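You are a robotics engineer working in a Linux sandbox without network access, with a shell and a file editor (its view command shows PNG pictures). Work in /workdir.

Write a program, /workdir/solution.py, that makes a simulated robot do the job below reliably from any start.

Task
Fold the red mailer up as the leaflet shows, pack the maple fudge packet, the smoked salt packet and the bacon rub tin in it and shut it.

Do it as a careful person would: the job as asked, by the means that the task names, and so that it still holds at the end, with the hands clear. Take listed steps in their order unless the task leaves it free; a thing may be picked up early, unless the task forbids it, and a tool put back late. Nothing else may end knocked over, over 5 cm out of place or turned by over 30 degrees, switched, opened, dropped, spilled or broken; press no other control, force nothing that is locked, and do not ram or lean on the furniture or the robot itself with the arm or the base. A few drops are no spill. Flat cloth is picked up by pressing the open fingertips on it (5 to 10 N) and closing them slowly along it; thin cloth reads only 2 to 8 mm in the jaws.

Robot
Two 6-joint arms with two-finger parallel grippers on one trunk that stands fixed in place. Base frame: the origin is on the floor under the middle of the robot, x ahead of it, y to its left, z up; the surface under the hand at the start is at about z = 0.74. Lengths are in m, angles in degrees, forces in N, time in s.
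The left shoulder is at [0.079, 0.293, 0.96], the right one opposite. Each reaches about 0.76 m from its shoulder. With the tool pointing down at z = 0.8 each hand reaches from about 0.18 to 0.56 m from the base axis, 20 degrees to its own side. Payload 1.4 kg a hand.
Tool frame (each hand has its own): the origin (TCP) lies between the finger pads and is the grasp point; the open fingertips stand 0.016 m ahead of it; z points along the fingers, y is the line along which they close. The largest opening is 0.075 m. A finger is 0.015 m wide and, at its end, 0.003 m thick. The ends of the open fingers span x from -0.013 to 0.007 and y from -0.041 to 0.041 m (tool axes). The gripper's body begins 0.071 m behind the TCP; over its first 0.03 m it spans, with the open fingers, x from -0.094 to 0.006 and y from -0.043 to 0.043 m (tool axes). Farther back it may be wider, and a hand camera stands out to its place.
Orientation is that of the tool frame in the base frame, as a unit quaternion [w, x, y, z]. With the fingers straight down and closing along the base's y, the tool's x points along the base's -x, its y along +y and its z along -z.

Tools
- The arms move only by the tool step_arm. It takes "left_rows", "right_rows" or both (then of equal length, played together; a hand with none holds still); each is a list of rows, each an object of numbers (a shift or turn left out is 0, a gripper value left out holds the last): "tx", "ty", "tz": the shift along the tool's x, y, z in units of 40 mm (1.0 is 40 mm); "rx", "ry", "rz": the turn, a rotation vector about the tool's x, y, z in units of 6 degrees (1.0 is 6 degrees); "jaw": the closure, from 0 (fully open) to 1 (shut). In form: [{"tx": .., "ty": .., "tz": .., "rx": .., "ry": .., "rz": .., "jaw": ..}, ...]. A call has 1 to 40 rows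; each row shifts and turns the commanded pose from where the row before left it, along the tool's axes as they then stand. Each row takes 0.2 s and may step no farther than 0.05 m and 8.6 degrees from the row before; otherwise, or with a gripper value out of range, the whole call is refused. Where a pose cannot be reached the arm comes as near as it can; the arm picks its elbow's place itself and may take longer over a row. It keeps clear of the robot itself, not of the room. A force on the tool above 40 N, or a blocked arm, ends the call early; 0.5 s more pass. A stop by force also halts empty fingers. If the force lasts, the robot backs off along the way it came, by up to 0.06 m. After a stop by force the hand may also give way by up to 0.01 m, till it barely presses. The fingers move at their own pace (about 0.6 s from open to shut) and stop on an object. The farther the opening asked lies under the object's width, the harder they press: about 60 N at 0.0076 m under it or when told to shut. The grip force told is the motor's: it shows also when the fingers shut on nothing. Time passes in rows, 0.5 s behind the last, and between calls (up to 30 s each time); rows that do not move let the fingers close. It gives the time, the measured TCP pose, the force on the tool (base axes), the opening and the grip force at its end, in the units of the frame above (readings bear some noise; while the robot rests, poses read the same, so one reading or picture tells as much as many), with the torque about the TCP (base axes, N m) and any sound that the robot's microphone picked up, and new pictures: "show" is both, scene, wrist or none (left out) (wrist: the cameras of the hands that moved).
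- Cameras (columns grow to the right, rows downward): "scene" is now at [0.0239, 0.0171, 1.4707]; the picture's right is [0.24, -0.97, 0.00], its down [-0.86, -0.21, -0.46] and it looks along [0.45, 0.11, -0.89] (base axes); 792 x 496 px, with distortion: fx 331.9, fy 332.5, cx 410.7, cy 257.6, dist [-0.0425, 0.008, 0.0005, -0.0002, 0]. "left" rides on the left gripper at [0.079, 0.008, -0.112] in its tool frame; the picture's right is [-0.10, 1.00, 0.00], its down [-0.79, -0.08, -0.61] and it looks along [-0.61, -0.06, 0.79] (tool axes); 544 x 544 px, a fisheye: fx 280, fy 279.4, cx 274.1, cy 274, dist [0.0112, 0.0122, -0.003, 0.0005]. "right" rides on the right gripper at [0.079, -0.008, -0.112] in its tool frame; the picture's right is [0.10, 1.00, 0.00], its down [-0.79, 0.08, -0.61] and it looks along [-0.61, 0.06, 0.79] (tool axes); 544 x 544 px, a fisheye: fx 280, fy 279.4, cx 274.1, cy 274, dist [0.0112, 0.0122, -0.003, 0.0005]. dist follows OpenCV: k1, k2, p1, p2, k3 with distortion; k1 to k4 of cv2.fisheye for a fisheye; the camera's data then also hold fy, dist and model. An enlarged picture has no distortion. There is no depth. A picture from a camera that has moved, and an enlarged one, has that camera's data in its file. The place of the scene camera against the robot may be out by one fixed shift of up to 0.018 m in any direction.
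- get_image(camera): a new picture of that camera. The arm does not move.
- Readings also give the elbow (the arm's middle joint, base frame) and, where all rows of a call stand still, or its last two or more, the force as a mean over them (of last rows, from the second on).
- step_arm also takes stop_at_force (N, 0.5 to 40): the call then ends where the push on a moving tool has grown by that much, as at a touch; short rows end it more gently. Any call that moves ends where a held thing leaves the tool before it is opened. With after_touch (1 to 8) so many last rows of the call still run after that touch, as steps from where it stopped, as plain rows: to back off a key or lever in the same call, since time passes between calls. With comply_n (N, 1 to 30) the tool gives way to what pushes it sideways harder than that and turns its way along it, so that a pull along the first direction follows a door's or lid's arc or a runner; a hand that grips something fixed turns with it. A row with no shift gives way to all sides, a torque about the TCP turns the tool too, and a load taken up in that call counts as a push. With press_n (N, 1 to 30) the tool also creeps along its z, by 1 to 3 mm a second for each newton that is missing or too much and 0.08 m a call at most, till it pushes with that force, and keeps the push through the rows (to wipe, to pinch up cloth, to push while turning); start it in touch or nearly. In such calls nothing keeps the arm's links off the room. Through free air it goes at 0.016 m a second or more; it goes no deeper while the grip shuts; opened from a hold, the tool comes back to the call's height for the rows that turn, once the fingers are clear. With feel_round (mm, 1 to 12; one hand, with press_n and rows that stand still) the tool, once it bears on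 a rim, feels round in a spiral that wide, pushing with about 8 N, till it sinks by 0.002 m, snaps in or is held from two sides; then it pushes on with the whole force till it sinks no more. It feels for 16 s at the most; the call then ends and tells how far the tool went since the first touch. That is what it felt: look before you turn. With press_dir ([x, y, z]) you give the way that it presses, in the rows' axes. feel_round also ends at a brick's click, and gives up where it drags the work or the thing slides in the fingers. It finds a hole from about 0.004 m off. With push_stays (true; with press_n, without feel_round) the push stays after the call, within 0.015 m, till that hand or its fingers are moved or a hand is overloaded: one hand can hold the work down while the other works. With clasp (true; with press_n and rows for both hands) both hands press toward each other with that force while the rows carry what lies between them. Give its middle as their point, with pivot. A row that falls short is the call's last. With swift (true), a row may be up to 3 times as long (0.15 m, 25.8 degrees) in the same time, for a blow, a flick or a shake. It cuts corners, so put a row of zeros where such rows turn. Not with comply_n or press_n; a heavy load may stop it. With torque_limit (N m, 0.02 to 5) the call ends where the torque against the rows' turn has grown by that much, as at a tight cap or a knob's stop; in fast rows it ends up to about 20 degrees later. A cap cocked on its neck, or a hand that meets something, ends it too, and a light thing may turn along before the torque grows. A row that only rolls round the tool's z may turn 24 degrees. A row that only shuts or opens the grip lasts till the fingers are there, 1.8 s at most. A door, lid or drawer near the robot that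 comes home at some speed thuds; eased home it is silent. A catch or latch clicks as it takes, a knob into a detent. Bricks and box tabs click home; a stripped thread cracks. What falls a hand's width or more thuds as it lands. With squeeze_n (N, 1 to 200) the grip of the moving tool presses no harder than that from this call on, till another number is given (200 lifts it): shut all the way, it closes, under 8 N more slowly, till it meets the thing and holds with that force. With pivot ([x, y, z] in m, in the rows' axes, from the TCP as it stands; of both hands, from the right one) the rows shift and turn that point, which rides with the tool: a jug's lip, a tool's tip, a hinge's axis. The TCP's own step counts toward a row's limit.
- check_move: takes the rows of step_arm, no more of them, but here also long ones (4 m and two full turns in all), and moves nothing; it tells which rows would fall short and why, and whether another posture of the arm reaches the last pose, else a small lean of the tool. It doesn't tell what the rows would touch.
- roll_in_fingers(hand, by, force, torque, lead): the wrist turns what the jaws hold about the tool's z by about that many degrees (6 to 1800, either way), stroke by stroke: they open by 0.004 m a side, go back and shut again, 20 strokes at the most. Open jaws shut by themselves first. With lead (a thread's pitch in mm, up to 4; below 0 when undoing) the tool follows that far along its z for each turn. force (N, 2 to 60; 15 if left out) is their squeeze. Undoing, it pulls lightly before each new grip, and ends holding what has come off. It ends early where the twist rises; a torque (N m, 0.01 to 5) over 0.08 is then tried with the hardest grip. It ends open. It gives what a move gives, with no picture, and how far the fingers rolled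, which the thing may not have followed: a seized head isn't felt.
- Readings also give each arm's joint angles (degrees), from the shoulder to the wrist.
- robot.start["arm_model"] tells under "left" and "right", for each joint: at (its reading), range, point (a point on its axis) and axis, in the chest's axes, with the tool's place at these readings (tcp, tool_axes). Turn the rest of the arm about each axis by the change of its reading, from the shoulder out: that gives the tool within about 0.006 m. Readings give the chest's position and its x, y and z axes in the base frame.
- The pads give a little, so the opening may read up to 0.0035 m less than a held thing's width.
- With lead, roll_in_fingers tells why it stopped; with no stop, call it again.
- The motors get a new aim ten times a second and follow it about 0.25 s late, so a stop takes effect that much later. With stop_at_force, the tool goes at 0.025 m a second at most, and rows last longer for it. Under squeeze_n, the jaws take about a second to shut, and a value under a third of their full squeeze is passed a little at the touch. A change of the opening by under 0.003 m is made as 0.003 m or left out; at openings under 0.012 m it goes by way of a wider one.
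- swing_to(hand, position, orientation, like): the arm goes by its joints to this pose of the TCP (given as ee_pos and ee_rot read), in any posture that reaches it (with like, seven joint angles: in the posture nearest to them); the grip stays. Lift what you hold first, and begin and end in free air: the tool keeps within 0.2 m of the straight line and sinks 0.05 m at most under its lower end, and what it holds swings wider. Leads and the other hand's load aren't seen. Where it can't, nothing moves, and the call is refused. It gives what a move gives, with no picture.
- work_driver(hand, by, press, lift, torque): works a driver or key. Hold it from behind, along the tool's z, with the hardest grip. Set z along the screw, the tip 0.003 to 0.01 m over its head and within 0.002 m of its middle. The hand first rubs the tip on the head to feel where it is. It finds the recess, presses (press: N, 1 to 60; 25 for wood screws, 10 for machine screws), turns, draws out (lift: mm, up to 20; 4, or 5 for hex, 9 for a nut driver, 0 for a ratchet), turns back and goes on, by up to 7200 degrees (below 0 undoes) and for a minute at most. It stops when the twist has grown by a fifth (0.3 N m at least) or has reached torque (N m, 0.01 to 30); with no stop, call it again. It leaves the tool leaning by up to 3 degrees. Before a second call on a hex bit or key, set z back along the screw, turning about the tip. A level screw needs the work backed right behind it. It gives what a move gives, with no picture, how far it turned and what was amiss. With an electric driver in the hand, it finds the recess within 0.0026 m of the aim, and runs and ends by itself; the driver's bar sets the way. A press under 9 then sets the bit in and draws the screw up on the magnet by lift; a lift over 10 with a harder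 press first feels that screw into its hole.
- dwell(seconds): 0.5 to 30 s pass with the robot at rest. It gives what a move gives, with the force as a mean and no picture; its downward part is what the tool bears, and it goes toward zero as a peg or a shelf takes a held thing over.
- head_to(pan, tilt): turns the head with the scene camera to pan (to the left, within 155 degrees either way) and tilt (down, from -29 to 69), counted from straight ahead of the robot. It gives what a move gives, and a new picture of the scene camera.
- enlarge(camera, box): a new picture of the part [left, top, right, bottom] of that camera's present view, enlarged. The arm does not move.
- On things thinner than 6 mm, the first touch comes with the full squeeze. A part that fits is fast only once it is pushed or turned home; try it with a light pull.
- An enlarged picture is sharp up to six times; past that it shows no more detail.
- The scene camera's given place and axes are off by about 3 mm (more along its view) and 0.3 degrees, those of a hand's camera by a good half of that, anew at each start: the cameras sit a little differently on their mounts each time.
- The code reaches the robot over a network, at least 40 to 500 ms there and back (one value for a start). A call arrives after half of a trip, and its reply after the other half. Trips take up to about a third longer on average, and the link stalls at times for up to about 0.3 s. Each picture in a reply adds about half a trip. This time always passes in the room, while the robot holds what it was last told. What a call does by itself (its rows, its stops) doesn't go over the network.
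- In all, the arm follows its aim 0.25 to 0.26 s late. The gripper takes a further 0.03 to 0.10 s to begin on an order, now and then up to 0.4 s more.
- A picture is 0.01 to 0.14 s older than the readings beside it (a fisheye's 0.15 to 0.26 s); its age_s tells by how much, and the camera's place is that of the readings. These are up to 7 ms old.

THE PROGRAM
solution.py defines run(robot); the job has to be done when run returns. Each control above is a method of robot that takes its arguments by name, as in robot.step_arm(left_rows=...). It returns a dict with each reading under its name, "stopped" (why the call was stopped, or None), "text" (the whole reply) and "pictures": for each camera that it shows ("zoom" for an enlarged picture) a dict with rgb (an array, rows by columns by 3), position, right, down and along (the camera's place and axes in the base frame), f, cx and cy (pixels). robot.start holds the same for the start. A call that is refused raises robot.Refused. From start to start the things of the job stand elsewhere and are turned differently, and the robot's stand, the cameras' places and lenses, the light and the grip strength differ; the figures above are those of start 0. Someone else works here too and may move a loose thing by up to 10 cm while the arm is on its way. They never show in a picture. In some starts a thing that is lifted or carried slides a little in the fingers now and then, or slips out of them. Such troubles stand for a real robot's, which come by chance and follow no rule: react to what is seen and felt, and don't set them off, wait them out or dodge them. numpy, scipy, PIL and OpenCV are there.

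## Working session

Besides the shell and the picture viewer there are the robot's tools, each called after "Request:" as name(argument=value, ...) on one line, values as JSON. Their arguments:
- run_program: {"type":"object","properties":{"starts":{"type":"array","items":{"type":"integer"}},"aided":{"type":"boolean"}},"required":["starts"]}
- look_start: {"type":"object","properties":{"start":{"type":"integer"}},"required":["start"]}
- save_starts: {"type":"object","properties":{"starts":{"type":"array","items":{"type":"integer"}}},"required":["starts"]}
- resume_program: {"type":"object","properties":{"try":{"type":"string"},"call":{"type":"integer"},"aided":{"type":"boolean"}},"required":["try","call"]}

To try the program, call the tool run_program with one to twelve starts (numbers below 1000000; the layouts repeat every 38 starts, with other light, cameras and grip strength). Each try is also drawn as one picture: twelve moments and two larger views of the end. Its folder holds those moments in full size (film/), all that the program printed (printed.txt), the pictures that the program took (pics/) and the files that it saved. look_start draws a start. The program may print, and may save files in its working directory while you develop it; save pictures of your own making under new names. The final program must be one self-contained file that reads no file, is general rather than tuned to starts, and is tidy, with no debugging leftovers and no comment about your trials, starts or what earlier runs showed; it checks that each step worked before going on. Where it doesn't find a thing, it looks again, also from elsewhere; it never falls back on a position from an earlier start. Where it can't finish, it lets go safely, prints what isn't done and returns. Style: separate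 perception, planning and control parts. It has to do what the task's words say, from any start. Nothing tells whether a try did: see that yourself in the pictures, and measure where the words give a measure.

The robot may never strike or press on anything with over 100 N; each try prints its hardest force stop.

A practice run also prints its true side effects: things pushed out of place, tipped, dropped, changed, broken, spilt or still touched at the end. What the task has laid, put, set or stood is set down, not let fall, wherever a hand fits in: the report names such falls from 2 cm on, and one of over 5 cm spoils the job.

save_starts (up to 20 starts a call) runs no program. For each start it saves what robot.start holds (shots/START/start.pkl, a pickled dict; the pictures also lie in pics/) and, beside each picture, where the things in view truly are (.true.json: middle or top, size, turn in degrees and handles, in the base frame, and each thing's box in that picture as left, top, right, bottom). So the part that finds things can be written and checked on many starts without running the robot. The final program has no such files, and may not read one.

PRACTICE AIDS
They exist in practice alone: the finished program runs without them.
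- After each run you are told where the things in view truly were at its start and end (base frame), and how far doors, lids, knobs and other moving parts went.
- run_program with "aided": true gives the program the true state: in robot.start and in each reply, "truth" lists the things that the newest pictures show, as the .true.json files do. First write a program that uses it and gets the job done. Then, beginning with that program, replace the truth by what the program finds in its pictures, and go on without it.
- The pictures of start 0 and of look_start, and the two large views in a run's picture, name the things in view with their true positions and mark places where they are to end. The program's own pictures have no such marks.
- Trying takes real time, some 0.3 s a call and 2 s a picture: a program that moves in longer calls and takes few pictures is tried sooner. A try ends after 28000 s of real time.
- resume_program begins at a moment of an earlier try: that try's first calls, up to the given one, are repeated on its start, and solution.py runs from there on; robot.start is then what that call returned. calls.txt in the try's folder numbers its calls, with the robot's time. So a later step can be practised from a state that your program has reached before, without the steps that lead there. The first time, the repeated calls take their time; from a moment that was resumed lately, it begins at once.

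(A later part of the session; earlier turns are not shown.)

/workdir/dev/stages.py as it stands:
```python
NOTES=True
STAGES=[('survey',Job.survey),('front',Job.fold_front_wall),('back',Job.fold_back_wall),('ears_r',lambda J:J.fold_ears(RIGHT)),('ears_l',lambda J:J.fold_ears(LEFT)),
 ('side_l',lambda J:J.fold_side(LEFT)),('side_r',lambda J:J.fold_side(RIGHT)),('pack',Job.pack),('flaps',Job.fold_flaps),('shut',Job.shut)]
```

```bash
cd /workdir/dev; wc -l src/*.py devtail.py stages.py; cat src/00_head.py src/10_model.py
```

```text
   152 src/00_head.py
   170 src/10_model.py
   237 src/20_control.py
   359 src/30_vision.py
   269 src/35_sight.py
   220 src/40_paths.py
   182 src/45_room.py
   165 src/50_hands.py
   472 src/60_job.py
   107 devtail.py
     3 stages.py
  2336 total
"""Folds the red mailer, packs the two packets and the tin in it and shuts it.

Lengths are in millimetres, angles in degrees and forces in newtons. The world frame is the
robot's base frame, lifted to the table top. The mailer's frame lies under the middle of its
bottom, with x to the right, y toward the lid and z up. A hand's frame is the tool frame, moved
to the ends of the fingers.
"""
import itertools

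import cv2
import numpy as np
from scipy.spatial import cKDTree
from scipy.spatial.transform import Rotation

HANDS = ("left", "right")
TABLE_HEIGHT = 740.0
X, Y, Z = np.eye(3)


class Failure(Exception):
    """The job cannot be finished."""


class Setback(Failure):
    """A step went wrong and may be tried again."""


# ==========================================================================================
# Geometry
# ==========================================================================================

def vec(*values):
    return np.array(values, float)


def norm(v):
    return float(np.linalg.norm(v))


def unit(v):
    return np.asarray(v, float) / norm(v)


def sin(degrees):
    return np.sin(np.radians(degrees))


def cos(degrees):
    return np.cos(np.radians(degrees))


def tan(degrees):
    return np.tan(np.radians(degrees))


def wrap(degrees):
    return (degrees + 180.0) % 360.0 - 180.0


def bearing(v):
    return float(np.degrees(np.arctan2(v[1], v[0])))


def steps(first, last, size):
    """Values from first to last, at most `size` apart."""
    return np.linspace(first, last, int(abs(last - first) / size + 0.999) + 1)


def between(keys, at):
    """Interpolates in a table that maps numbers to tuples."""
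    return [float(np.interp(at, list(keys), column)) for column in zip(*keys.values())]


def cross(a, b):
    return a[..., [1, 2, 0]] * b[..., [2, 0, 1]] - a[..., [2, 0, 1]] * b[..., [1, 2, 0]]


def skew(v):
    return np.array([[0.0, -v[2], v[1]], [v[2], 0.0, -v[0]], [-v[1], v[0], 0.0]])


def rot_exp(w):
    """Rotation matrix of a rotation vector in radians."""
    angle = float(np.sqrt(w[0] * w[0] + w[1] * w[1] + w[2] * w[2]))
    if angle < 1e-12:
        return np.eye(3)
    k = skew(np.asarray(w) / angle)
    return np.eye(3) + np.sin(angle) * k + (1 - np.cos(angle)) * (k @ k)


def rot_log(R):
    """Rotation vector in radians of a rotation matrix."""
    v = np.array([R[2, 1] - R[1, 2], R[0, 2] - R[2, 0], R[1, 0] - R[0, 1]]) / 2
    sine, cosine = norm(v), (np.trace(R) - 1) / 2
    if cosine < -0.99:
        return Rotation.from_matrix(R).as_rotvec()
    return v if sine < 1e-9 else v * np.arctan2(sine, cosine) / sine


def turn(axis, degrees):
    return rot_exp(unit(axis) * np.radians(degrees))


def world_point(metres):
    """A point given in the robot's base frame, in the world frame."""
    return np.asarray(metres, float) * 1000 - TABLE_HEIGHT * Z


class Pose:
    """A rigid frame: origin p and axes R."""

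    def __init__(self, p=(0, 0, 0), R=None):
        self.p = np.asarray(p, float)
        self.R = np.eye(3) if R is None else R

    @staticmethod
    def flat(x, y, yaw):
        return Pose((x, y, 0), turn(Z, yaw))

    @staticmethod
    def hinged(point, axis, degrees):
        """The motion that turns about an axis through a point."""
        R = turn(axis, degrees)
        return Pose(point - R @ point, R)

    @property
    def yaw(self):
        return bearing(self.R[:, 0])

    def __matmul__(self, other):
        return Pose(self.p + self.R @ other.p, self.R @ other.R)

    def __call__(self, points):
        return np.asarray(points, float) @ self.R.T + self.p

    def inverse(self):
        return Pose(-self.R.T @ self.p, self.R.T)

    def shifted(self, shift):
        return Pose(self.p + shift, self.R)

    def nudged(self, twist):
        """Shifted by twist[:3] and turned about its own origin by twist[3:] (radians)."""
        return Pose(self.p + twist[:3], rot_exp(twist[3:]) @ self.R)

    def twist_to(self, other):
        return np.r_[other.p - self.p, rot_log(other.R @ self.R.T)]


WORLD = Pose()


# ==========================================================================================
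# Models of the mailer and of the robot
# ==========================================================================================

CARD = 2.6
CREASE_TORQUE = 1.8  # N mm for each mm of a crease that is being bent
LEFT, RIGHT = -1, 1
SIDE_NAME = {LEFT: "left", RIGHT: "right"}


class Panel:
    """A stiff part of the blank: its outline as it lies flat, and the crease that carries it."""

    def __init__(self, parent, hinge, outward, outline):
        self.parent = parent
        self.hinge = vec(*hinge, CARD / 2)
        self.outward = vec(*outward, 0)
        self.axis = cross(self.outward, Z)
        outline = np.array(outline, float)
        if np.sum(outline[:, 0] * np.roll(outline[:, 1], -1) - outline[:, 1] * np.roll(outline[:, 0], -1)) < 0:
            outline = outline[::-1]
        self.outline = np.c_[outline, np.full(len(outline), CARD / 2)]
        self.torque = CREASE_TORQUE * np.ptp(self.outline @ self.axis)


def mailer_panels():
    """The panels of the blank, each after the one that it hangs on."""
    def across(half):
        return half + [(-x, y) for x, y in half[::-1] if x]

    def along(half):
        return half + [(x, -y) for x, y in half[::-1]]

    panels = {
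        "bottom": Panel(None, (0, 0), (1, 0), across([(98.3, -56.5), (98.3, 56.5)])),
        "front wall": Panel("bottom", (0, -56.5), (0, -1), across(
            [(0, -108.5), (6, -110.5), (9.5, -115), (10, -119), (95.3, -119), (95.3, -56.5)])),
        "back wall": Panel("bottom", (0, 56.5), (0, 1), across([(95.3, 56.5), (95.3, 119.6)])),
        "lid": Panel("back wall", (0, 119.6), (0, 1), across([(87.6, 119.6), (87.6, 229.3)])),
        "tuck flap": Panel("lid", (0, 229.3), (0, 1), across(
            [(82.7, 229.3), (82.7, 263), (81, 271.5), (76.3, 278.7), (69, 283.5), (60.7, 285.2)])),
    }
    ear = [(95, 59.5), (143.5, 59.5), (147.5, 63.5), (147.5, 101.7), (122.5, 115.3), (95, 117.3)]
    wing = [(87.3, 121.5), (97, 123), (106, 127.5), (115, 134), (124, 143.5), (141.3, 168),
            (141.3, 203), (87.3, 222)]
    right_half = {
        "front ear": ("front wall", (95, -88), [(x, -y) for x, y in ear]),
        "back ear": ("back wall", (95, 88), ear),
        "outer wall": ("bottom", (98.3, 0), along([(98.3, 58), (161.4, 58)])),
        "wall top": ("outer wall", (161.4, 0), along([(161.4, 54), (168.1, 54)])),
        "inner wall": ("wall top", (168.1, 0), along([(168.1, 53.7), (230.4, 50.8)])),
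        "lid wing": ("lid", (87.3, 175), wing),
    }
    for side, prefix in SIDE_NAME.items():
        for name, (parent, hinge, outline) in right_half.items():
            parent = f"{prefix} {parent}" if parent in right_half else parent
            panels[f"{prefix} {name}"] = Panel(parent, (side * hinge[0], hinge[1]), (side, 0),
                                               [(side * x, y) for x, y in outline])
    return panels


PANELS = mailer_panels()
CREASES = [name for name in PANELS if name != "bottom"]


def part(side, name):
    return f"{SIDE_NAME[side]} {name}"


def hangs_on(name, creases):
    """Whether one of these creases carries the panel."""
    return name is not None and (name in creases or hangs_on(PANELS[name].parent, creases))


def fold(angles):
    """For each panel, the motion that takes it from the flat blank to its folded place."""
    motions = {"bottom": Pose()}
    for name in CREASES:
        panel, angle = PANELS[name], angles.get(name, 0.0)
        motions[name] = motions[panel.parent]
        if angle:
            motions[name] = motions[name] @ Pose.hinged(panel.hinge, panel.axis, angle)
    return motions


class Item:
    """A thing to be packed. Its frame lies under its middle, with x along its length."""

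    HEIGHT = 18.0

    def __init__(self, name, length, width, tint):
        self.name, self.length, self.width, self.tint = name, length, width, vec(*tint)
        self.round = length == width
        if self.round:
            corners = [(cos(angle), sin(angle), 0) for angle in range(0, 360, 15)]
        else:
            corners = [(1, 1, 0), (-1, 1, 0), (-1, -1, 0), (1, -1, 0)]
        self.outline = np.array(corners) * vec(length / 2, width / 2, 0)

    def nearest_alike(self, place, other):
        """The same place, counted so that it is turned least against the other."""
        swing = 0 if self.round else (place.yaw - other.yaw + 90) % 180 - 90
        return Pose(place.p, turn(Z, other.yaw + swing))


FUDGE = Item("maple fudge packet", 78, 40, (0.3, -1.5))
SALT = Item("smoked salt packet", 66, 40, (-0.45, 0.45))
TIN = Item("bacon rub tin", 49, 49, (-0.6, -0.35))
ITEMS = (FUDGE, SALT, TIN)


class Chain:
    """Kinematics of one arm as its motors read it. Joint angles are in radians."""

    JOINTS = [0, 1, 3, 4, 5, 6]
    FINGER_END = 16.0

    def __init__(self, model, chest):
        self.q0 = np.radians(model["at"])[self.JOINTS]
        self.limits = np.radians(model["range"])[self.JOINTS]
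        self.points = chest(np.array(model["point"])[self.JOINTS] * 1000)
        self.axes = np.array([chest.R @ unit(model["axis"][i]) for i in self.JOINTS])
        axes = Rotation.from_matrix(np.array(model["tool_axes"]).T).as_matrix()
        self.hand = chest @ Pose(np.array(model["tcp"]) * 1000, axes) @ Pose(self.FINGER_END * Z)
        self._k = np.array([skew(axis) for axis in self.axes])
        self._kk = self._k @ self._k

    def links(self, q):
        """The hand's pose, and a point on each joint's axis with the axis itself."""
        d = (q - self.q0)[:, None, None]
        turns = np.eye(3) + np.sin(d) * self._k + (1 - np.cos(d)) * self._kk
        R, t = np.eye(3), np.zeros(3)
        axes, points = np.empty((6, 3)), np.empty((6, 3))
        for i in range(6):
            axes[i], points[i] = R @ self.axes[i], R @ self.points[i] + t
            R = R @ turns[i]
            t = points[i] - R @ self.points[i]
        return Pose(t, R) @ self.hand, points, axes

    def forward(self, q):
        """The hand's pose and its Jacobian."""
        hand, points, axes = self.links(q)
        return hand, np.vstack([cross(axes, hand.p - points).T, axes.T])

    def inverse(self, goal, q, forward=None, margin=0.0):
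        """The joint angles that come nearest to the goal from the guess q, and the miss."""
        forward = forward or self.forward
        weight = vec(1, 1, 1, 100, 100, 100)
        low, high = self.limits[:, 0] + margin, self.limits[:, 1] - margin
        q = np.clip(q, low, high)
        for _ in range(40):
            hand, J = forward(q)
            error, J = hand.twist_to(goal) * weight, J * weight[:, None]
            slope = J.T @ error
            J = J * ~((q <= low) & (slope < 0) | (q >= high) & (slope > 0))
            step = np.linalg.solve(J.T @ J + (10 + 2 * norm(error)) * np.eye(6), J.T @ error)
            size = np.abs(step).max()
            if size < 2e-5:
                break
            q = np.clip(q + step * min(1.0, 0.4 / size), low, high)
        return q, norm(error)

    def guess(self, goal):
        """An elbow-up posture from which the inverse kinematics find the goal."""
        azimuth = np.radians(bearing(goal.p - self.points[0]))
        if self.axes[0][2] < 0:
            azimuth = -azimuth
        return np.r_[azimuth, np.radians([40, 85, 55, 90, 0])]
```

```bash
cd /workdir/dev; cat src/20_control.py
```

```text
# ==========================================================================================
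# Control
# ==========================================================================================

OPEN = 75.0


class Blocked(Setback):
    """The robot ended a motion early."""


class Lost(Blocked):
    """The robot ended a motion because something went out of the fingers."""


class Way:
    """A point of a hand's path: its pose, its opening, and the force and torque that it is to exert."""

    def __init__(self, pose, force=(0, 0, 0), width=None, torque=(0, 0, 0)):
        self.pose, self.width = pose, width
        self.force, self.torque = np.asarray(force, float), np.asarray(torque, float)

    @property
    def load(self):
        return np.r_[self.force, self.torque]

    def seen_from(self, frame):
        """The same way, given in the frame in which `frame` places this one's."""
        return Way(frame @ self.pose, frame.R @ self.force, self.width, frame.R @ self.torque)


class Arm:
    """One arm. It turns paths into rows that allow for its soft and sticky joints."""

    STIFFNESS = vec(80, 80, 80, 10, 10, 10) * 1000
    DEAD_BAND = np.radians([0.35, 1.5, 0.95, 0.8, 0.8, 0.8])
    LIMIT_MARGIN, MOST_BEND = np.radians(2.0), np.radians(13.5)
    STAND_CORNER = vec(150, 153)
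    FINGER_SPHERES = [(0, 1.5, -6, 8), (-4, 3, -17, 12), (-11, 4, -33, 18), (-6, 8, -55, 17), (-34, 8, -58, 22),
                      (-12, 10, -76, 21), (-42, 10, -78, 21), (-72, 10, -80, 21)]
    GRIPPER_SPHERES = [(x, y, -102, 27) for x in (-16, -44, -72) for y in (-22, 22)] + [
        (-44, 0, -135, 36), (-44, 0, -170, 36), (15, 0, -138, 15), (38, 0, -138, 15), (60, 0, -138, 15),
        (89, 0, -140, 24)]

    def __init__(self, name, start):
        self.name = name
        chest = Pose(world_point(start["chest position"]), np.array(start["chest axes"]).T)
        self.chain = Chain(start["arm_model"][name], chest)
        self.joint_offsets, self.stand = np.zeros(6), Pose()
        self.bands = np.array([self.DEAD_BAND, self.DEAD_BAND])
        self.read(start)
        self.restart()
        self.width_sent = self.width

    def read(self, reply):
        w, x, y, z = reply[f"{self.name}_ee_rot"]
        tool = Pose(world_point(reply[f"{self.name}_ee_pos"]), Rotation.from_quat([x, y, z, w]).as_matrix())
        self.reading = tool @ Pose(Chain.FINGER_END * Z)
        joints = np.radians(reply[f"{self.name}_joint angles"])[Chain.JOINTS]
        self.q = self.chain.inverse(self.reading, joints)[0]
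        self.width = reply[f"{self.name}_width"] * 1000
        self.sensed_force = np.array(reply[f"{self.name}_contact_force"], float)

    def restart(self):
        """Take the pose that is read as the one that is commanded."""
        self.aim, self.aim_q, self.goal_q = self.reading, self.q, self.q
        self.heading, self.load = np.zeros(6), np.zeros(6)

    def fell_short(self):
        """The robot has changed the command: reckon it from where the joints have got to."""
        self.goal_q, self.load = self.q, np.zeros(6)
        self.aim_q = self.q + self.heading * self.DEAD_BAND
        self.aim = self.chain.forward(self.aim_q)[0]

    def forward(self, q):
        """The hand's true pose at these joint readings, and its Jacobian."""
        hand, J = self.chain.forward(q + self.joint_offsets)
        return self.stand @ hand, J

    @property
    def pose(self):
        return self.forward(self.q)[0]

    @property
    def goal(self):
        return self.forward(self.goal_q)[0]

    def solve(self, pose, q=None):
        """Joint readings for a true pose, and by how much they miss it."""
        return self.chain.inverse(pose, self.chain.guess(pose) if q is None else q, self.forward, self.LIMIT_MARGIN)

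    def spheres(self, q=None, width=None, upper_arm=True):
        """Centres and radii of spheres that cover the arm and its gripper."""
        hand, points, axes = self.chain.links((self.q if q is None else q) + self.joint_offsets)
        half = (self.width if width is None else width) / 2
        gripper = [(x, side * (half + y), z, r) for side in (-1, 1) for x, y, z, r in self.FINGER_SPHERES]
        gripper = np.array(gripper + self.GRIPPER_SPHERES)
        motor = points[4] + 30 * axes[4] * np.sign((points[4] - points[5]) @ axes[4])
        centres, radii = [hand(gripper[:, :3]), motor], [gripper[:, 3], [38]]
        for joint, count, radius in ((1, 6 * upper_arm, 50), (2, 7, 44), (3, 2, 40), (4, 2, 38)):
            centres.append(np.linspace(points[joint], points[joint + 1], count))
            radii.append(np.full(count, radius))
        return self.stand(np.vstack(centres)), np.concatenate(radii)

    def bend(self, q, load):
        """How far a load at the hand bends each joint."""
        return self.chain.forward(q)[1].T @ load / self.STIFFNESS

    def ease(self, ways, least=0.0):
        """How far the ways stay from the arm's limits, in about degrees; no use going on under `least`."""
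        ease, q = 30.0, None
        for way in ways:
            q, miss = self.solve(way.pose, q)
            joints, (low, high) = np.degrees(q), np.degrees(self.chain.limits).T
            centres, radii = self.spheres(q, way.width, upper_arm=False)
            plate = np.hypot(*np.maximum(centres[:, [0, 2]] - self.STAND_CORNER, 0).T) - radii
            spare = np.degrees(self.MOST_BEND - np.abs(self.bend(q, way.load)).max())
            ease = min(ease, (joints - low).min() - 2, (high - joints).min() - 2, (joints[2] - 22) / 2, 146 - joints[2],
                       80 - abs(joints[4] - 90), plate.min() / 2, 4 * spare + 6, 30 - 30 * miss)
            if ease < least:
                break
        return ease

    def rows_along(self, ways, step, swing):
        """Rows for straight lines from way to way, at most `step` mm and `swing` degrees each."""
        rows, pose, load, width = [], self.goal, self.load, self.width_sent
        for way in ways:
            twist, end_width = pose.twist_to(way.pose), width if way.width is None else way.width
            count = int(max(norm(twist[:3]) / step, np.degrees(norm(twist[3:])) / swing,
                            norm(way.force - load[:3]) / 5, abs(end_width - width) / 25) + 0.99) or 1
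            for share in np.arange(1, count + 1) / count:
                q = self.solve(pose.nudged(twist * share), self.goal_q)[0]
                rows += self._rows_to(q, load + (way.load - load) * share)
                self._set_width(rows[-1], width + (end_width - width) * share, share == 1)
            pose, load, width = way.pose, way.load, end_width
        return rows

    def rows_by_joints(self, ways, step, swing):
        """Rows for a journey through free air, on which the joints turn evenly."""
        rows = []
        for way in ways:
            first, last = self.goal_q, self.solve(way.pose)[0]
            shift = norm(way.pose.p - self.goal.p)
            count = int(max(shift / step, np.degrees(np.abs(last - first).max()) / swing)) + 1
            for share in np.arange(1, count + 1) / count:
                rows += self._rows_to(first + (last - first) * share, way.load)
        if ways[-1].width is not None:
            self._set_width(rows[0], ways[-1].width, True)
        return rows

    def _set_width(self, row, width, exact):
        if abs(width - self.width_sent) > (0.01 if exact else 3.5):
            self.width_sent = width
            row["jaw"] = float(np.clip(1 - width / OPEN, 0, 1))

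    def _rows_to(self, q, load):
        """Aim beyond q by the joints' dead bands and by what the load bends them."""
        self.heading = np.clip(self.heading + (q - self.goal_q) / np.radians(0.15), -1, 1)
        self.goal_q, self.load = q, load
        bend = self.bend(q, load)
        bend *= min(1.0, self.MOST_BEND / (np.abs(bend).max() + 1e-9))
        aim_q = q + bend + self.heading * np.where(self.heading > 0, *self.bands)
        self.aim_q = np.clip(aim_q, *self.chain.limits.T)
        aim = self.chain.forward(self.aim_q)[0]
        to_tool = Pose(-Chain.FINGER_END * Z)
        change = (self.aim @ to_tool).inverse() @ aim @ to_tool
        self.aim = aim
        spin = rot_log(change.R)
        count = int(max(norm(change.p) / 49, np.degrees(norm(spin)) / 8.5)) + 1
        rows = []
        for i in range(count):
            shift = rot_exp(spin * i / count).T @ change.p
            values = np.r_[shift / 40, np.degrees(spin) / 6] / count
            rows.append(dict(zip(("tx", "ty", "tz", "rx", "ry", "rz"), values.tolist())))
        return rows

    def learn_dead_bands(self):
        """At rest in free air, each joint trails its aim by its dead band."""
        trail = (self.aim_q - self.q) * self.heading
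        for i in np.flatnonzero(np.abs(self.heading) == 1):
            band = self.bands[int(self.heading[i] < 0)]
            band[i] += 0.6 * (np.clip(trail[i], 0.2 * self.DEAD_BAND[i], 2 * self.DEAD_BAND[i]) - band[i])


class Body:
    """The robot: moves the two arms together and keeps their readings."""

    def __init__(self, robot):
        self.robot = robot
        self.arms = {name: Arm(name, robot.start) for name in HANDS}
        self.clicks = 0

    def move(self, paths, step=12.0, swing=5.0, rest=1, **options):
        """Lead each hand in straight lines along its ways, then rest for some rows."""
        rows = {hand: self.arms[hand].rows_along(ways, step, swing) for hand, ways in paths.items()}
        self._play(rows, rest, **options)

    def travel(self, hand, ways):
        """Take a hand through free air along its ways."""
        self._play({hand: self.arms[hand].rows_by_joints(ways, 35.0, 7.0)}, 2)
        self.arms[hand].learn_dead_bands()

    def wait(self, seconds):
        self._note(self.robot.dwell(seconds=seconds))

    def _play(self, rows, rest, **options):
        count = max(map(len, rows.values())) + rest
        rows = {hand: own + [{}] * (count - len(own)) for hand, own in rows.items()}
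        for first in range(0, count, 40):
            reply = self.robot.step_arm(**{f"{hand}_rows": own[first:first + 40] for hand, own in rows.items()},
                                        **options)
            self._note(reply)
            if reply["stopped"]:
                self._restart(moving=rows)
                raise (Lost if "left the tool" in reply["stopped"] else Blocked)(reply["stopped"])
            for hand in rows:
                if f"{hand} hand out of reach" in reply["text"]:
                    self.arms[hand].fell_short()
                    raise Blocked(f"the {hand} hand fell short")

    def _restart(self, moving):
        """A stop leaves both arms slack where they are. One that was holding takes up its load again."""
        holding = {hand: Way(arm.goal, arm.load[:3], None, arm.load[3:])
                   for hand, arm in self.arms.items() if hand not in moving and arm.load.any()}
        for arm in self.arms.values():
            arm.restart()
        for hand in moving:
            self.arms[hand].width_sent = self.arms[hand].width
        if holding:
            self.move({hand: [way] for hand, way in holding.items()})

    def _note(self, reply):
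        self.clicks += sum(line.count("click") for line in reply["text"].splitlines() if line.startswith("heard"))
        for arm in self.arms.values():
            arm.read(reply)
```

```bash
cd /workdir/dev; cat src/40_paths.py src/50_hands.py
```

```text
# ==========================================================================================
# Planning: paths of the hands in the mailer's frame
# ==========================================================================================

def stance(side, inward, forward, camera):
    """Axes of a hand that comes from one side and points down, leaning inward and toward the lid.

    The bearing of its camera is counted from straight outward toward the lid.
    """
    z = unit(vec(-side * tan(inward), tan(forward), -1))
    x = vec(side * cos(camera), sin(camera), 0)
    x = unit(x - Z * (x @ z) / z[2])
    return np.stack([x, cross(z, x), z], 1)


def finger_edges():
    """Points on the long edges of one finger, whose inner face lies at y = 0."""
    back = np.arange(0, 60.1, 0.5)
    slant, thickness = np.interp(back, [0, 27, 60], [-5.5, -28, -56]), np.interp(back, [0, 27, 60], [3, 7, 19])
    return np.vstack([np.c_[x + 0 * back, y + 0 * back, -back] for x in (6.5, slant) for y in (0, thickness)])


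FINGER = finger_edges()
SHUT_FINGERS = np.vstack([FINGER, FINGER * [1, -1, 1]])


def one_finger(R, toward, width):
    """The edges of that finger of an open hand which lies toward a direction, and its end."""
    flip = vec(1, np.sign(R[:, 1] @ toward), 1)
    return (FINGER + width / 2 * Y) * flip, width / 2 * Y * flip


def standing_on(point, R):
    """The pose in which the lowest corner of the fingers' ends touches the height of a point."""
    return Pose(point - Z * (SHUT_FINGERS @ R[2]).min(), R)


def push(name, angles, spot, R, sense=1, finger=(SHUT_FINGERS, np.zeros(3)), crease=None, effort=1.0):
    """The way in which a fingertip bears on a spot of a panel and bends a crease.

    With sense 1 the finger is on the panel's outer face and folds it up, with -1 on its inner face.
    """
    motions, (edges, end) = fold(angles), finger
    motion, crease = motions[name], crease or name
    spot = vec(*spot, CARD / 2)
    local = (edges - end) @ R.T @ motion.R + spot
    depth = (sense * (local[inside_outline(local, PANELS[name].outline), 2] - CARD / 2)).max() + CARD / 2
    normal = sense * motion.R[:, 2]
    lever = (spot - PANELS[crease].hinge) @ PANELS[crease].outward
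    return Way(Pose(motion(spot) - depth * normal - R @ end, R), normal * effort * PANELS[crease].torque / lever)


def slack(way, shift=(0, 0, 0), width=None):
    """The same way without its force, and shifted."""
    return Way(way.pose.shifted(np.asarray(shift, float)), width=way.width if width is None else width)


class FrontGrip:
    """Ways of a hand that closes across the front wall, at some x and with some lean along it."""

    DEPTH, LEAST_HOLD, HINGE = 62.5, 22.0, PANELS["front wall"].hinge

    def __init__(self, side, x, lean, camera):
        self.side, self.x, self.R = side, x, stance(camera, lean, 0, 0)
        self.corner = -(FINGER[:, [0, 2]] @ self.R[2, [0, 2]]).min()

    def bite(self, roll, span=OPEN, down=0.0, forward=0.0, lift=0.0, width=None):
        """One fingertip bears on the bottom; the other, `span` from it, lifts the wall by its edge."""
        rolled = turn(-X, roll - 2)
        tip, half = vec(self.x, -49, CARD + self.corner), rolled @ Y * span / 2
        near, far = vec(0, forward, -down), rolled @ Z * lift
        return Way(Pose(tip - half, rolled @ self.R), near + far, width, cross(half, near - far))

    def climb(self, first, roll, down):
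        """The fingers close on the slanting wall and right it, one sliding up its inner face."""
        held, rolled, ways = self.DEPTH * sin(first), turn(-X, roll), []
        for width in steps(self.DEPTH * cos(first), np.sqrt(max(self.LEAST_HOLD ** 2 - held ** 2, 0)), 5):
            angle = np.degrees(np.arctan2(held, width))
            offset = vec(self.x, width / 2 - self.DEPTH * cos(angle), self.DEPTH * sin(angle) + 1 + self.corner - held)
            ways.append(Way(Pose(self.HINGE + rolled @ offset, rolled @ self.R), -down * Z, max(width - 2, 0),
                            cross(rolled @ Y * width / 2, -down * Z) - X * PANELS["front wall"].torque))
        return ways

    def pinch(self, angle, down=0.0, width=None, height=24.0):
        """The fingers lie along the wall, their ends at some height on it."""
        rolled = turn(-X, angle - 90)
        torque = -X * PANELS["front wall"].torque * (angle > 95)
        return Way(Pose(self.HINGE + rolled @ vec(self.x, 0, height), rolled @ self.R), -down * Z, width, torque)


def front_grips():
    return [FrontGrip(*option) for option in itertools.product((LEFT, RIGHT), (-70, -32, 32, 70), (0, 15, 30), (-1, 1))]


class Fingertip:
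    """Ways of a hand whose shut fingers stand on a point and come from some heading."""

    def __init__(self, side, heading, lean, camera):
        self.side, self.R = side, turn(Z, heading) @ stance(RIGHT, lean, 0, camera)

    def way(self, point, force=(0, 0, 0)):
        return Way(standing_on(point, self.R), force, 0)


def fingertips():
    return [Fingertip(*option) for option in itertools.product((LEFT, RIGHT), range(0, 360, 30), (10, 35, 58), (-90, 90))]


class Grasp:
    """Ways of a hand that holds an item, in the item's frame. Its camera lies toward the heading."""

    def __init__(self, side, heading, lean, offset=0.0):
        self.side, self.heading = side, heading
        self.pose = Pose.flat(0, 0, heading) @ standing_on(vec(offset, 0, 3), stance(RIGHT, lean, 0, 0))

    def way(self, height=0.0, width=None, force=(0, 0, 0)):
        return Way(self.pose.shifted(height * Z), force, width)


# Where the items go in the mailer, in the order of packing.
SLOTS = {FUDGE: vec(-54, 4, CARD), TIN: vec(51, -5, CARD), SALT: vec(-4, 2, CARD)}


def headings(item):
    return range(0, 360, 30 if item.round else 180)


def packing_grasps(item):
    """Grasps that lean enough to pass between the front wall and the upright lid."""
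    return [Grasp(side, heading, 26, SLOTS[item][1] + 7) for side in (LEFT, RIGHT) for heading in headings(item)]


def packing_place(item, grasp, spot):
    """How an item is let down on a spot: beside a wall it leans a little, so that the fingers clear that."""
    tilt = -13 * spot[0] / 54
    return Pose(spot + item.width / 2 * abs(sin(tilt)) * Z, turn(Y, tilt) @ turn(Z, -90 - grasp.heading))


# How a hand stands while it swings an ear. The lid's wing hangs over a back ear, so that this
# takes two strokes: one from behind the wing and one from in front of it.
EAR_STANCES = {
    "front": {30: (30, 0, 0), 90: (30, 9, 0), 130: (30, 9, 0), 160: (30, 4, 0)},
    "back, flat": {0: (56, 0, -90)},
    "back": {40: (42, 30, 30), 70: (42, 22, 22), 125: (38, 25, 15), 160: (35, 30, 20)},
}


def ear_way(side, wall, stances, angles, angle):
    """The shut fingers swing an ear inward. A back ear is pushed low down, to spare its wall."""
    name, y = part(side, f"{wall} ear"), -92 if wall == "front" else np.interp(angle, [100, 140], [75, 69])
    return push(name, {**angles, name: angle}, (side * 135, y), stance(side, *between(stances, angle)), effort=0.65)


def outer_wall_way(side, angle):
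    """The shut fingers lift a side's three panels by their far end."""
    x, *lean = between({10: (216, 52, 0), 45: (205, 52, 10), 90: (190, 35, 20)}, angle)
    crease = part(side, "outer wall")
    return push(part(side, "inner wall"), {crease: angle}, (side * x, -8), stance(side, *lean, -90), crease=crease)


def roll_way(side, outer, roll):
    """One finger of the open hand rolls the inner wall over, while the other backs the outer wall."""
    inward, width, reach = between({0: (30, 40, 45), 60: (28, 66, 45), 90: (22, 72, 45), 115: (18, 58, 45),
                                    140: (12, 46, 48), 165: (5, 30, 54), 180: (2, 22, 55)}, roll)
    R = stance(side, inward, 27, -90)
    angles = {part(side, "outer wall"): outer, part(side, "wall top"): roll / 2, part(side, "inner wall"): roll / 2}
    way = push(part(side, "inner wall"), angles, (side * (168 + reach), -8), R, finger=one_finger(R, -side * X, width))
    backing = np.clip((roll - 90) / 30, 0, 1) * way.force[0] * X
    return Way(way.pose, way.force - backing, width)


def seating_way(side, y, height, down=0.0, width=0.0):
    """The fingers lie on the two faces of a rolled wall."""
    return Way(standing_on(vec(side * 95, y, height), stance(side, 0, 27, -90)), -down * Z, width)


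def wall_top_way(side):
    """The shut fingers stand on the top of a rolled wall."""
    R = stance(side, 35, 22, -90)
    heights = SHUT_FINGERS @ R[2]
    corner = SHUT_FINGERS[heights < heights.min() + 0.3].mean(0)
    return Way(Pose(vec(side * 95, -12, 66) - R @ corner, R), -18 * Z, 0)


def wing_way(side, angles, angle):
    """The shut fingers swing a wing of the upright lid inward."""
    name = part(side, "lid wing")
    lean = between({0: (55, 5, -35), 75: (48, 12, -10), 120: (38, 24, 5), 160: (32, 38, 0)}, angle)
    angles = {**angles, name: angle, "lid": angles["lid"] + 5 * cos(angle)}
    return push(name, angles, (side * 118, 165), stance(side, *lean), effort=0.5)


def tuck_pinch(side, angles, angle, width=None, back=0.0):
    """The fingers lie on the two faces of the tuck flap, coming slantwise from one side."""
    z, y = -vec(side * sin(60), cos(60), 0), -side * Z
    flat = Pose(vec(side * 55, 257, CARD / 2) - back * z, np.stack([cross(y, z), y, z], 1))
    return Way(fold({**angles, "tuck flap": angle})["tuck flap"] @ flat, width=width)


def closing_way(side, angles, lid, tuck, rest):
    """One finger of the open hand bends the tuck flap in; the other comes to bear on the lid's top."""
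    angles, reach, width = {**angles, "lid": lid, "tuck flap": tuck}, 38, 43
    R = stance(side, *between({10: (28, 3), 22: (24, 5), 35: (20, 11), 48: (15, 14), 58: (12, 22), 67: (12, 32)}, lid), 0)
    way = push("tuck flap", angles, (0, 229.3 + reach), R, finger=one_finger(R, -Y, width))
    motions = fold(angles)
    point = motions["tuck flap"](vec(0, 229.3 + reach, 0))
    arms = [point - motions[name](PANELS[name].hinge) for name in ("lid", "tuck flap")]
    torques = [PANELS["lid"].torque * np.clip(lid / 10, 0, 1),
               PANELS["tuck flap"].torque * np.clip((tuck - rest) / (0.85 * rest), 0, 1)]
    force = np.linalg.solve([[-arm[2], arm[1]] for arm in arms], torques) * (1 - 0.25 * (tuck > 100), 1)
    return Way(way.pose, 0.85 * vec(0, *force), width)


def lid_way(side, angles, lid, effort=1.0):
    """The far finger of the open hand presses the lid down."""
    R = stance(side, 12, np.interp(lid, [67, 90], [32, 20]), 0)
    way = push("lid", {**angles, "lid": lid}, (0, 191), R, finger=one_finger(R, Y, 68), effort=effort)
    return Way(way.pose, way.force, 68)


# ==========================================================================================
# Control: what the hands can do
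# ==========================================================================================

class Hands:
    """Moves the hands, by default in the mailer's frame, and holds the mailer with one of them."""

    def __init__(self, body, sight):
        self.body, self.sight, self.tracker = body, sight, sight.tracker
        self.holder, self.grip = None, None

    def arm(self, side):
        return self.body.arms[SIDE_NAME[side]]

    def room(self, held=None):
        return Room(self.sight, self.body.arms, held)

    def move(self, side, ways, frame=None, **pace):
        frame = frame or self.tracker.place
        self.body.move({SIDE_NAME[side]: [way.seen_from(frame) for way in ways]}, **pace)

    def nudge(self, side, way, **pace):
        """Move fingers that close on card which gives way; the robot may take that for a lost hold."""
        for _ in range(4):
            try:
                return self.move(side, [way], **pace)
            except Lost:
                pass
        raise Setback("the card does not follow the fingers")

    def travel(self, side, way, frame=None, held=None):
        """Take a hand through free air to a way."""
        way = way.seen_from(frame or self.tracker.place)
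        self.body.travel(SIDE_NAME[side], self.room(held).journey(self.arm(side), way))

    def come_to(self, side, way):
        """Take a hand to a way in free air, and there correct its place by its own camera."""
        for _ in range(3):
            before = self.tracker.place
            self.travel(side, way)
            self.sight.look(SIDE_NAME[side])
            if norm(self.tracker.place.p - before.p) < 30:
                return

    @staticmethod
    def resting_way(side):
        """Where a hand leaves the view of the table free, in the world's frame."""
        return Way(Pose((290, -side * 400, 210), turn(Z, -90) @ stance(side, 10, 0, -60)))

    def stand_by(self, *sides):
        for side in sides:
            if norm(self.arm(side).goal.p - self.resting_way(side).pose.p) > 40:
                self.travel(side, self.resting_way(side), WORLD)

    def withdraw(self, side, *shifts, width=None, frame=None):
        """Ease off and leave along these shifts."""
        here = Way((frame or self.tracker.place).inverse() @ self.arm(side).goal)
        ways = [slack(here, width=width)] + [slack(here, shift) for shift in np.cumsum(shifts, 0)]
        self.move(side, ways, frame, step=18, rest=0)

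    def back_off(self):
        """After a mishap, open both hands and draw them out along their fingers."""
        for side in sorted((LEFT, RIGHT), key=lambda side: side == self.holder):
            arm = self.arm(side)
            try:
                if norm(arm.goal.p - self.resting_way(side).pose.p) > 40:
                    width = min(arm.width + 14, OPEN) if arm.width > 1 else None
                    self.withdraw(side, -35 * arm.goal.R[:, 2], 45 * unit(Z - arm.goal.R[:, 2]), width=width, frame=WORLD)
                    self.stand_by(side)
            except Blocked:
                continue
        self.holder = self.grip = None

    def press(self, side, spot, R, force):
        """Hold the flat card down with the fingertips."""
        touch = Way(standing_on(vec(*spot, CARD), R), width=0)
        self.come_to(side, slack(touch, 75 * Z))
        self.move(side, [slack(touch, 8 * Z), touch, Way(touch.pose, -force * Z)], step=10)
        self.tracker.tipped = False

    def drag(self, point, shift):
        """Slide something over the table with a fingertip on a point of its top, in the world's frame."""
        tip, ease = easiest(self.body.arms, fingertips(),
                            lambda tip: [tip.way(at) for at in (point, point + 45 * Z, point + shift)])
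        if ease < -5:
            raise Setback("no hand reaches that far")
        side, force = tip.side, 2.5 * unit(shift) - 5 * Z
        self.stand_by(-side)
        self.travel(side, tip.way(point + 45 * Z), WORLD)
        self.move(side, [tip.way(point + 8 * Z), tip.way(point), tip.way(point, -5 * Z), tip.way(point, force),
                         tip.way(point + shift, force), tip.way(point + shift, -5 * Z)], WORLD, step=8)
        self.withdraw(side, 50 * Z, frame=WORLD)
        self.stand_by(side)

    def pinch(self, grip, down=0.0):
        """Hold the mailer by its front wall."""
        side = grip.side
        if self.grip != grip:
            self.let_go()
            self.stand_by(-side)
            slant = -31 * cos(min(self.tracker.angles["front wall"], 90)) * Y
            self.come_to(side, slack(grip.pinch(90, height=95), slant, 72))
            self.holder, self.grip = side, grip
            self.move(side, [slack(grip.pinch(90, height=height), slant) for height in (70, 24)], rest=2)
            self.nudge(side, grip.pinch(90, width=0), rest=3, squeeze_n=200)
            if self.arm(side).width < 1:
                raise Setback("the front wall is not between the fingers")
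            self.tracker.expect_angle("front wall", 89, 2)
        if down:
            self.move(side, [grip.pinch(88, down)], rest=2)

    def hold_down(self, side):
        """Hold the mailer with the fingertips on the top of a rolled wall."""
        if self.holder != side or self.grip:
            self.let_go()
            hold = wall_top_way(side)
            self.come_to(side, slack(hold, 35 * Z + side * 30 * X))
            self.holder = side
            self.move(side, [slack(hold, 12 * Z + side * 5 * X), slack(hold), hold], step=8, rest=2)

    def let_go(self):
        """Take the hand that holds the mailer off it, and aside."""
        side = self.holder
        if self.grip:
            self.move(side, [self.grip.pinch(90), self.grip.pinch(90, width=50)], rest=1)
        if side:
            self.withdraw(side, (75 if self.grip else 50) * Z)
            self.holder = self.grip = None
            self.stand_by(side)

    def pick_up(self, item, grasp):
        """Take an item off the table, after a look at it from right above."""
        sight, side = self.sight, grasp.side
        for _ in range(3):
            before = sight.items[item]
            self.travel(side, grasp.way(55, OPEN), before)
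            picture = sight.picture(SIDE_NAME[side])
            if not (sight.check_item(item, picture) or sight.find_item(item, picture)):
                raise Setback(f"the {item.name} is not where it was")
            place = sight.items[item] = item.nearest_alike(sight.items[item], before)
            if norm(place.p - before.p) < 20 and abs(wrap(place.yaw - before.yaw)) < 15:
                break
            if self.room(item).grasp_ease(grasp, place) < -2:
                raise Setback(f"the {item.name} has been moved")
        self.move(side, [grasp.way(height, min(item.width + 28, OPEN)) for height in (35, 0)], place, step=10, rest=2)
        self.move(side, [grasp.way(0, 0)], place, rest=5, squeeze_n=15)
        self.check_hold(side, item)
        self.move(side, [grasp.way(40)], place, step=10)
        self.check_hold(side, item)

    def check_hold(self, side, item):
        if abs(self.arm(side).width + 1.5 - item.width) > 4.5:
            raise Setback(f"the {item.name} is not in the fingers")

    def set_down(self, item, grasp, place, height, play):
        """Carry the item to above a place, let it down there, and open the fingers by some play."""
        side, touch = grasp.side, grasp.way().seen_from(place)
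        self.travel(side, slack(touch, height * Z), WORLD, item)
        self.check_hold(side, item)
        self.move(side, [slack(touch, 8 * Z), Way(touch.pose, -2 * Z)], WORLD, step=10, rest=2)
        self.move(side, [Way(touch.pose, width=self.arm(side).width + play)], WORLD, rest=2, squeeze_n=200)
        self.sight.items[item] = Pose((*place.p[:2], 0), turn(Z, place.yaw))
        self.withdraw(side, 30 * unit(Z - touch.pose.R[:, 2]), (height - 25) * Z, frame=WORLD)
```

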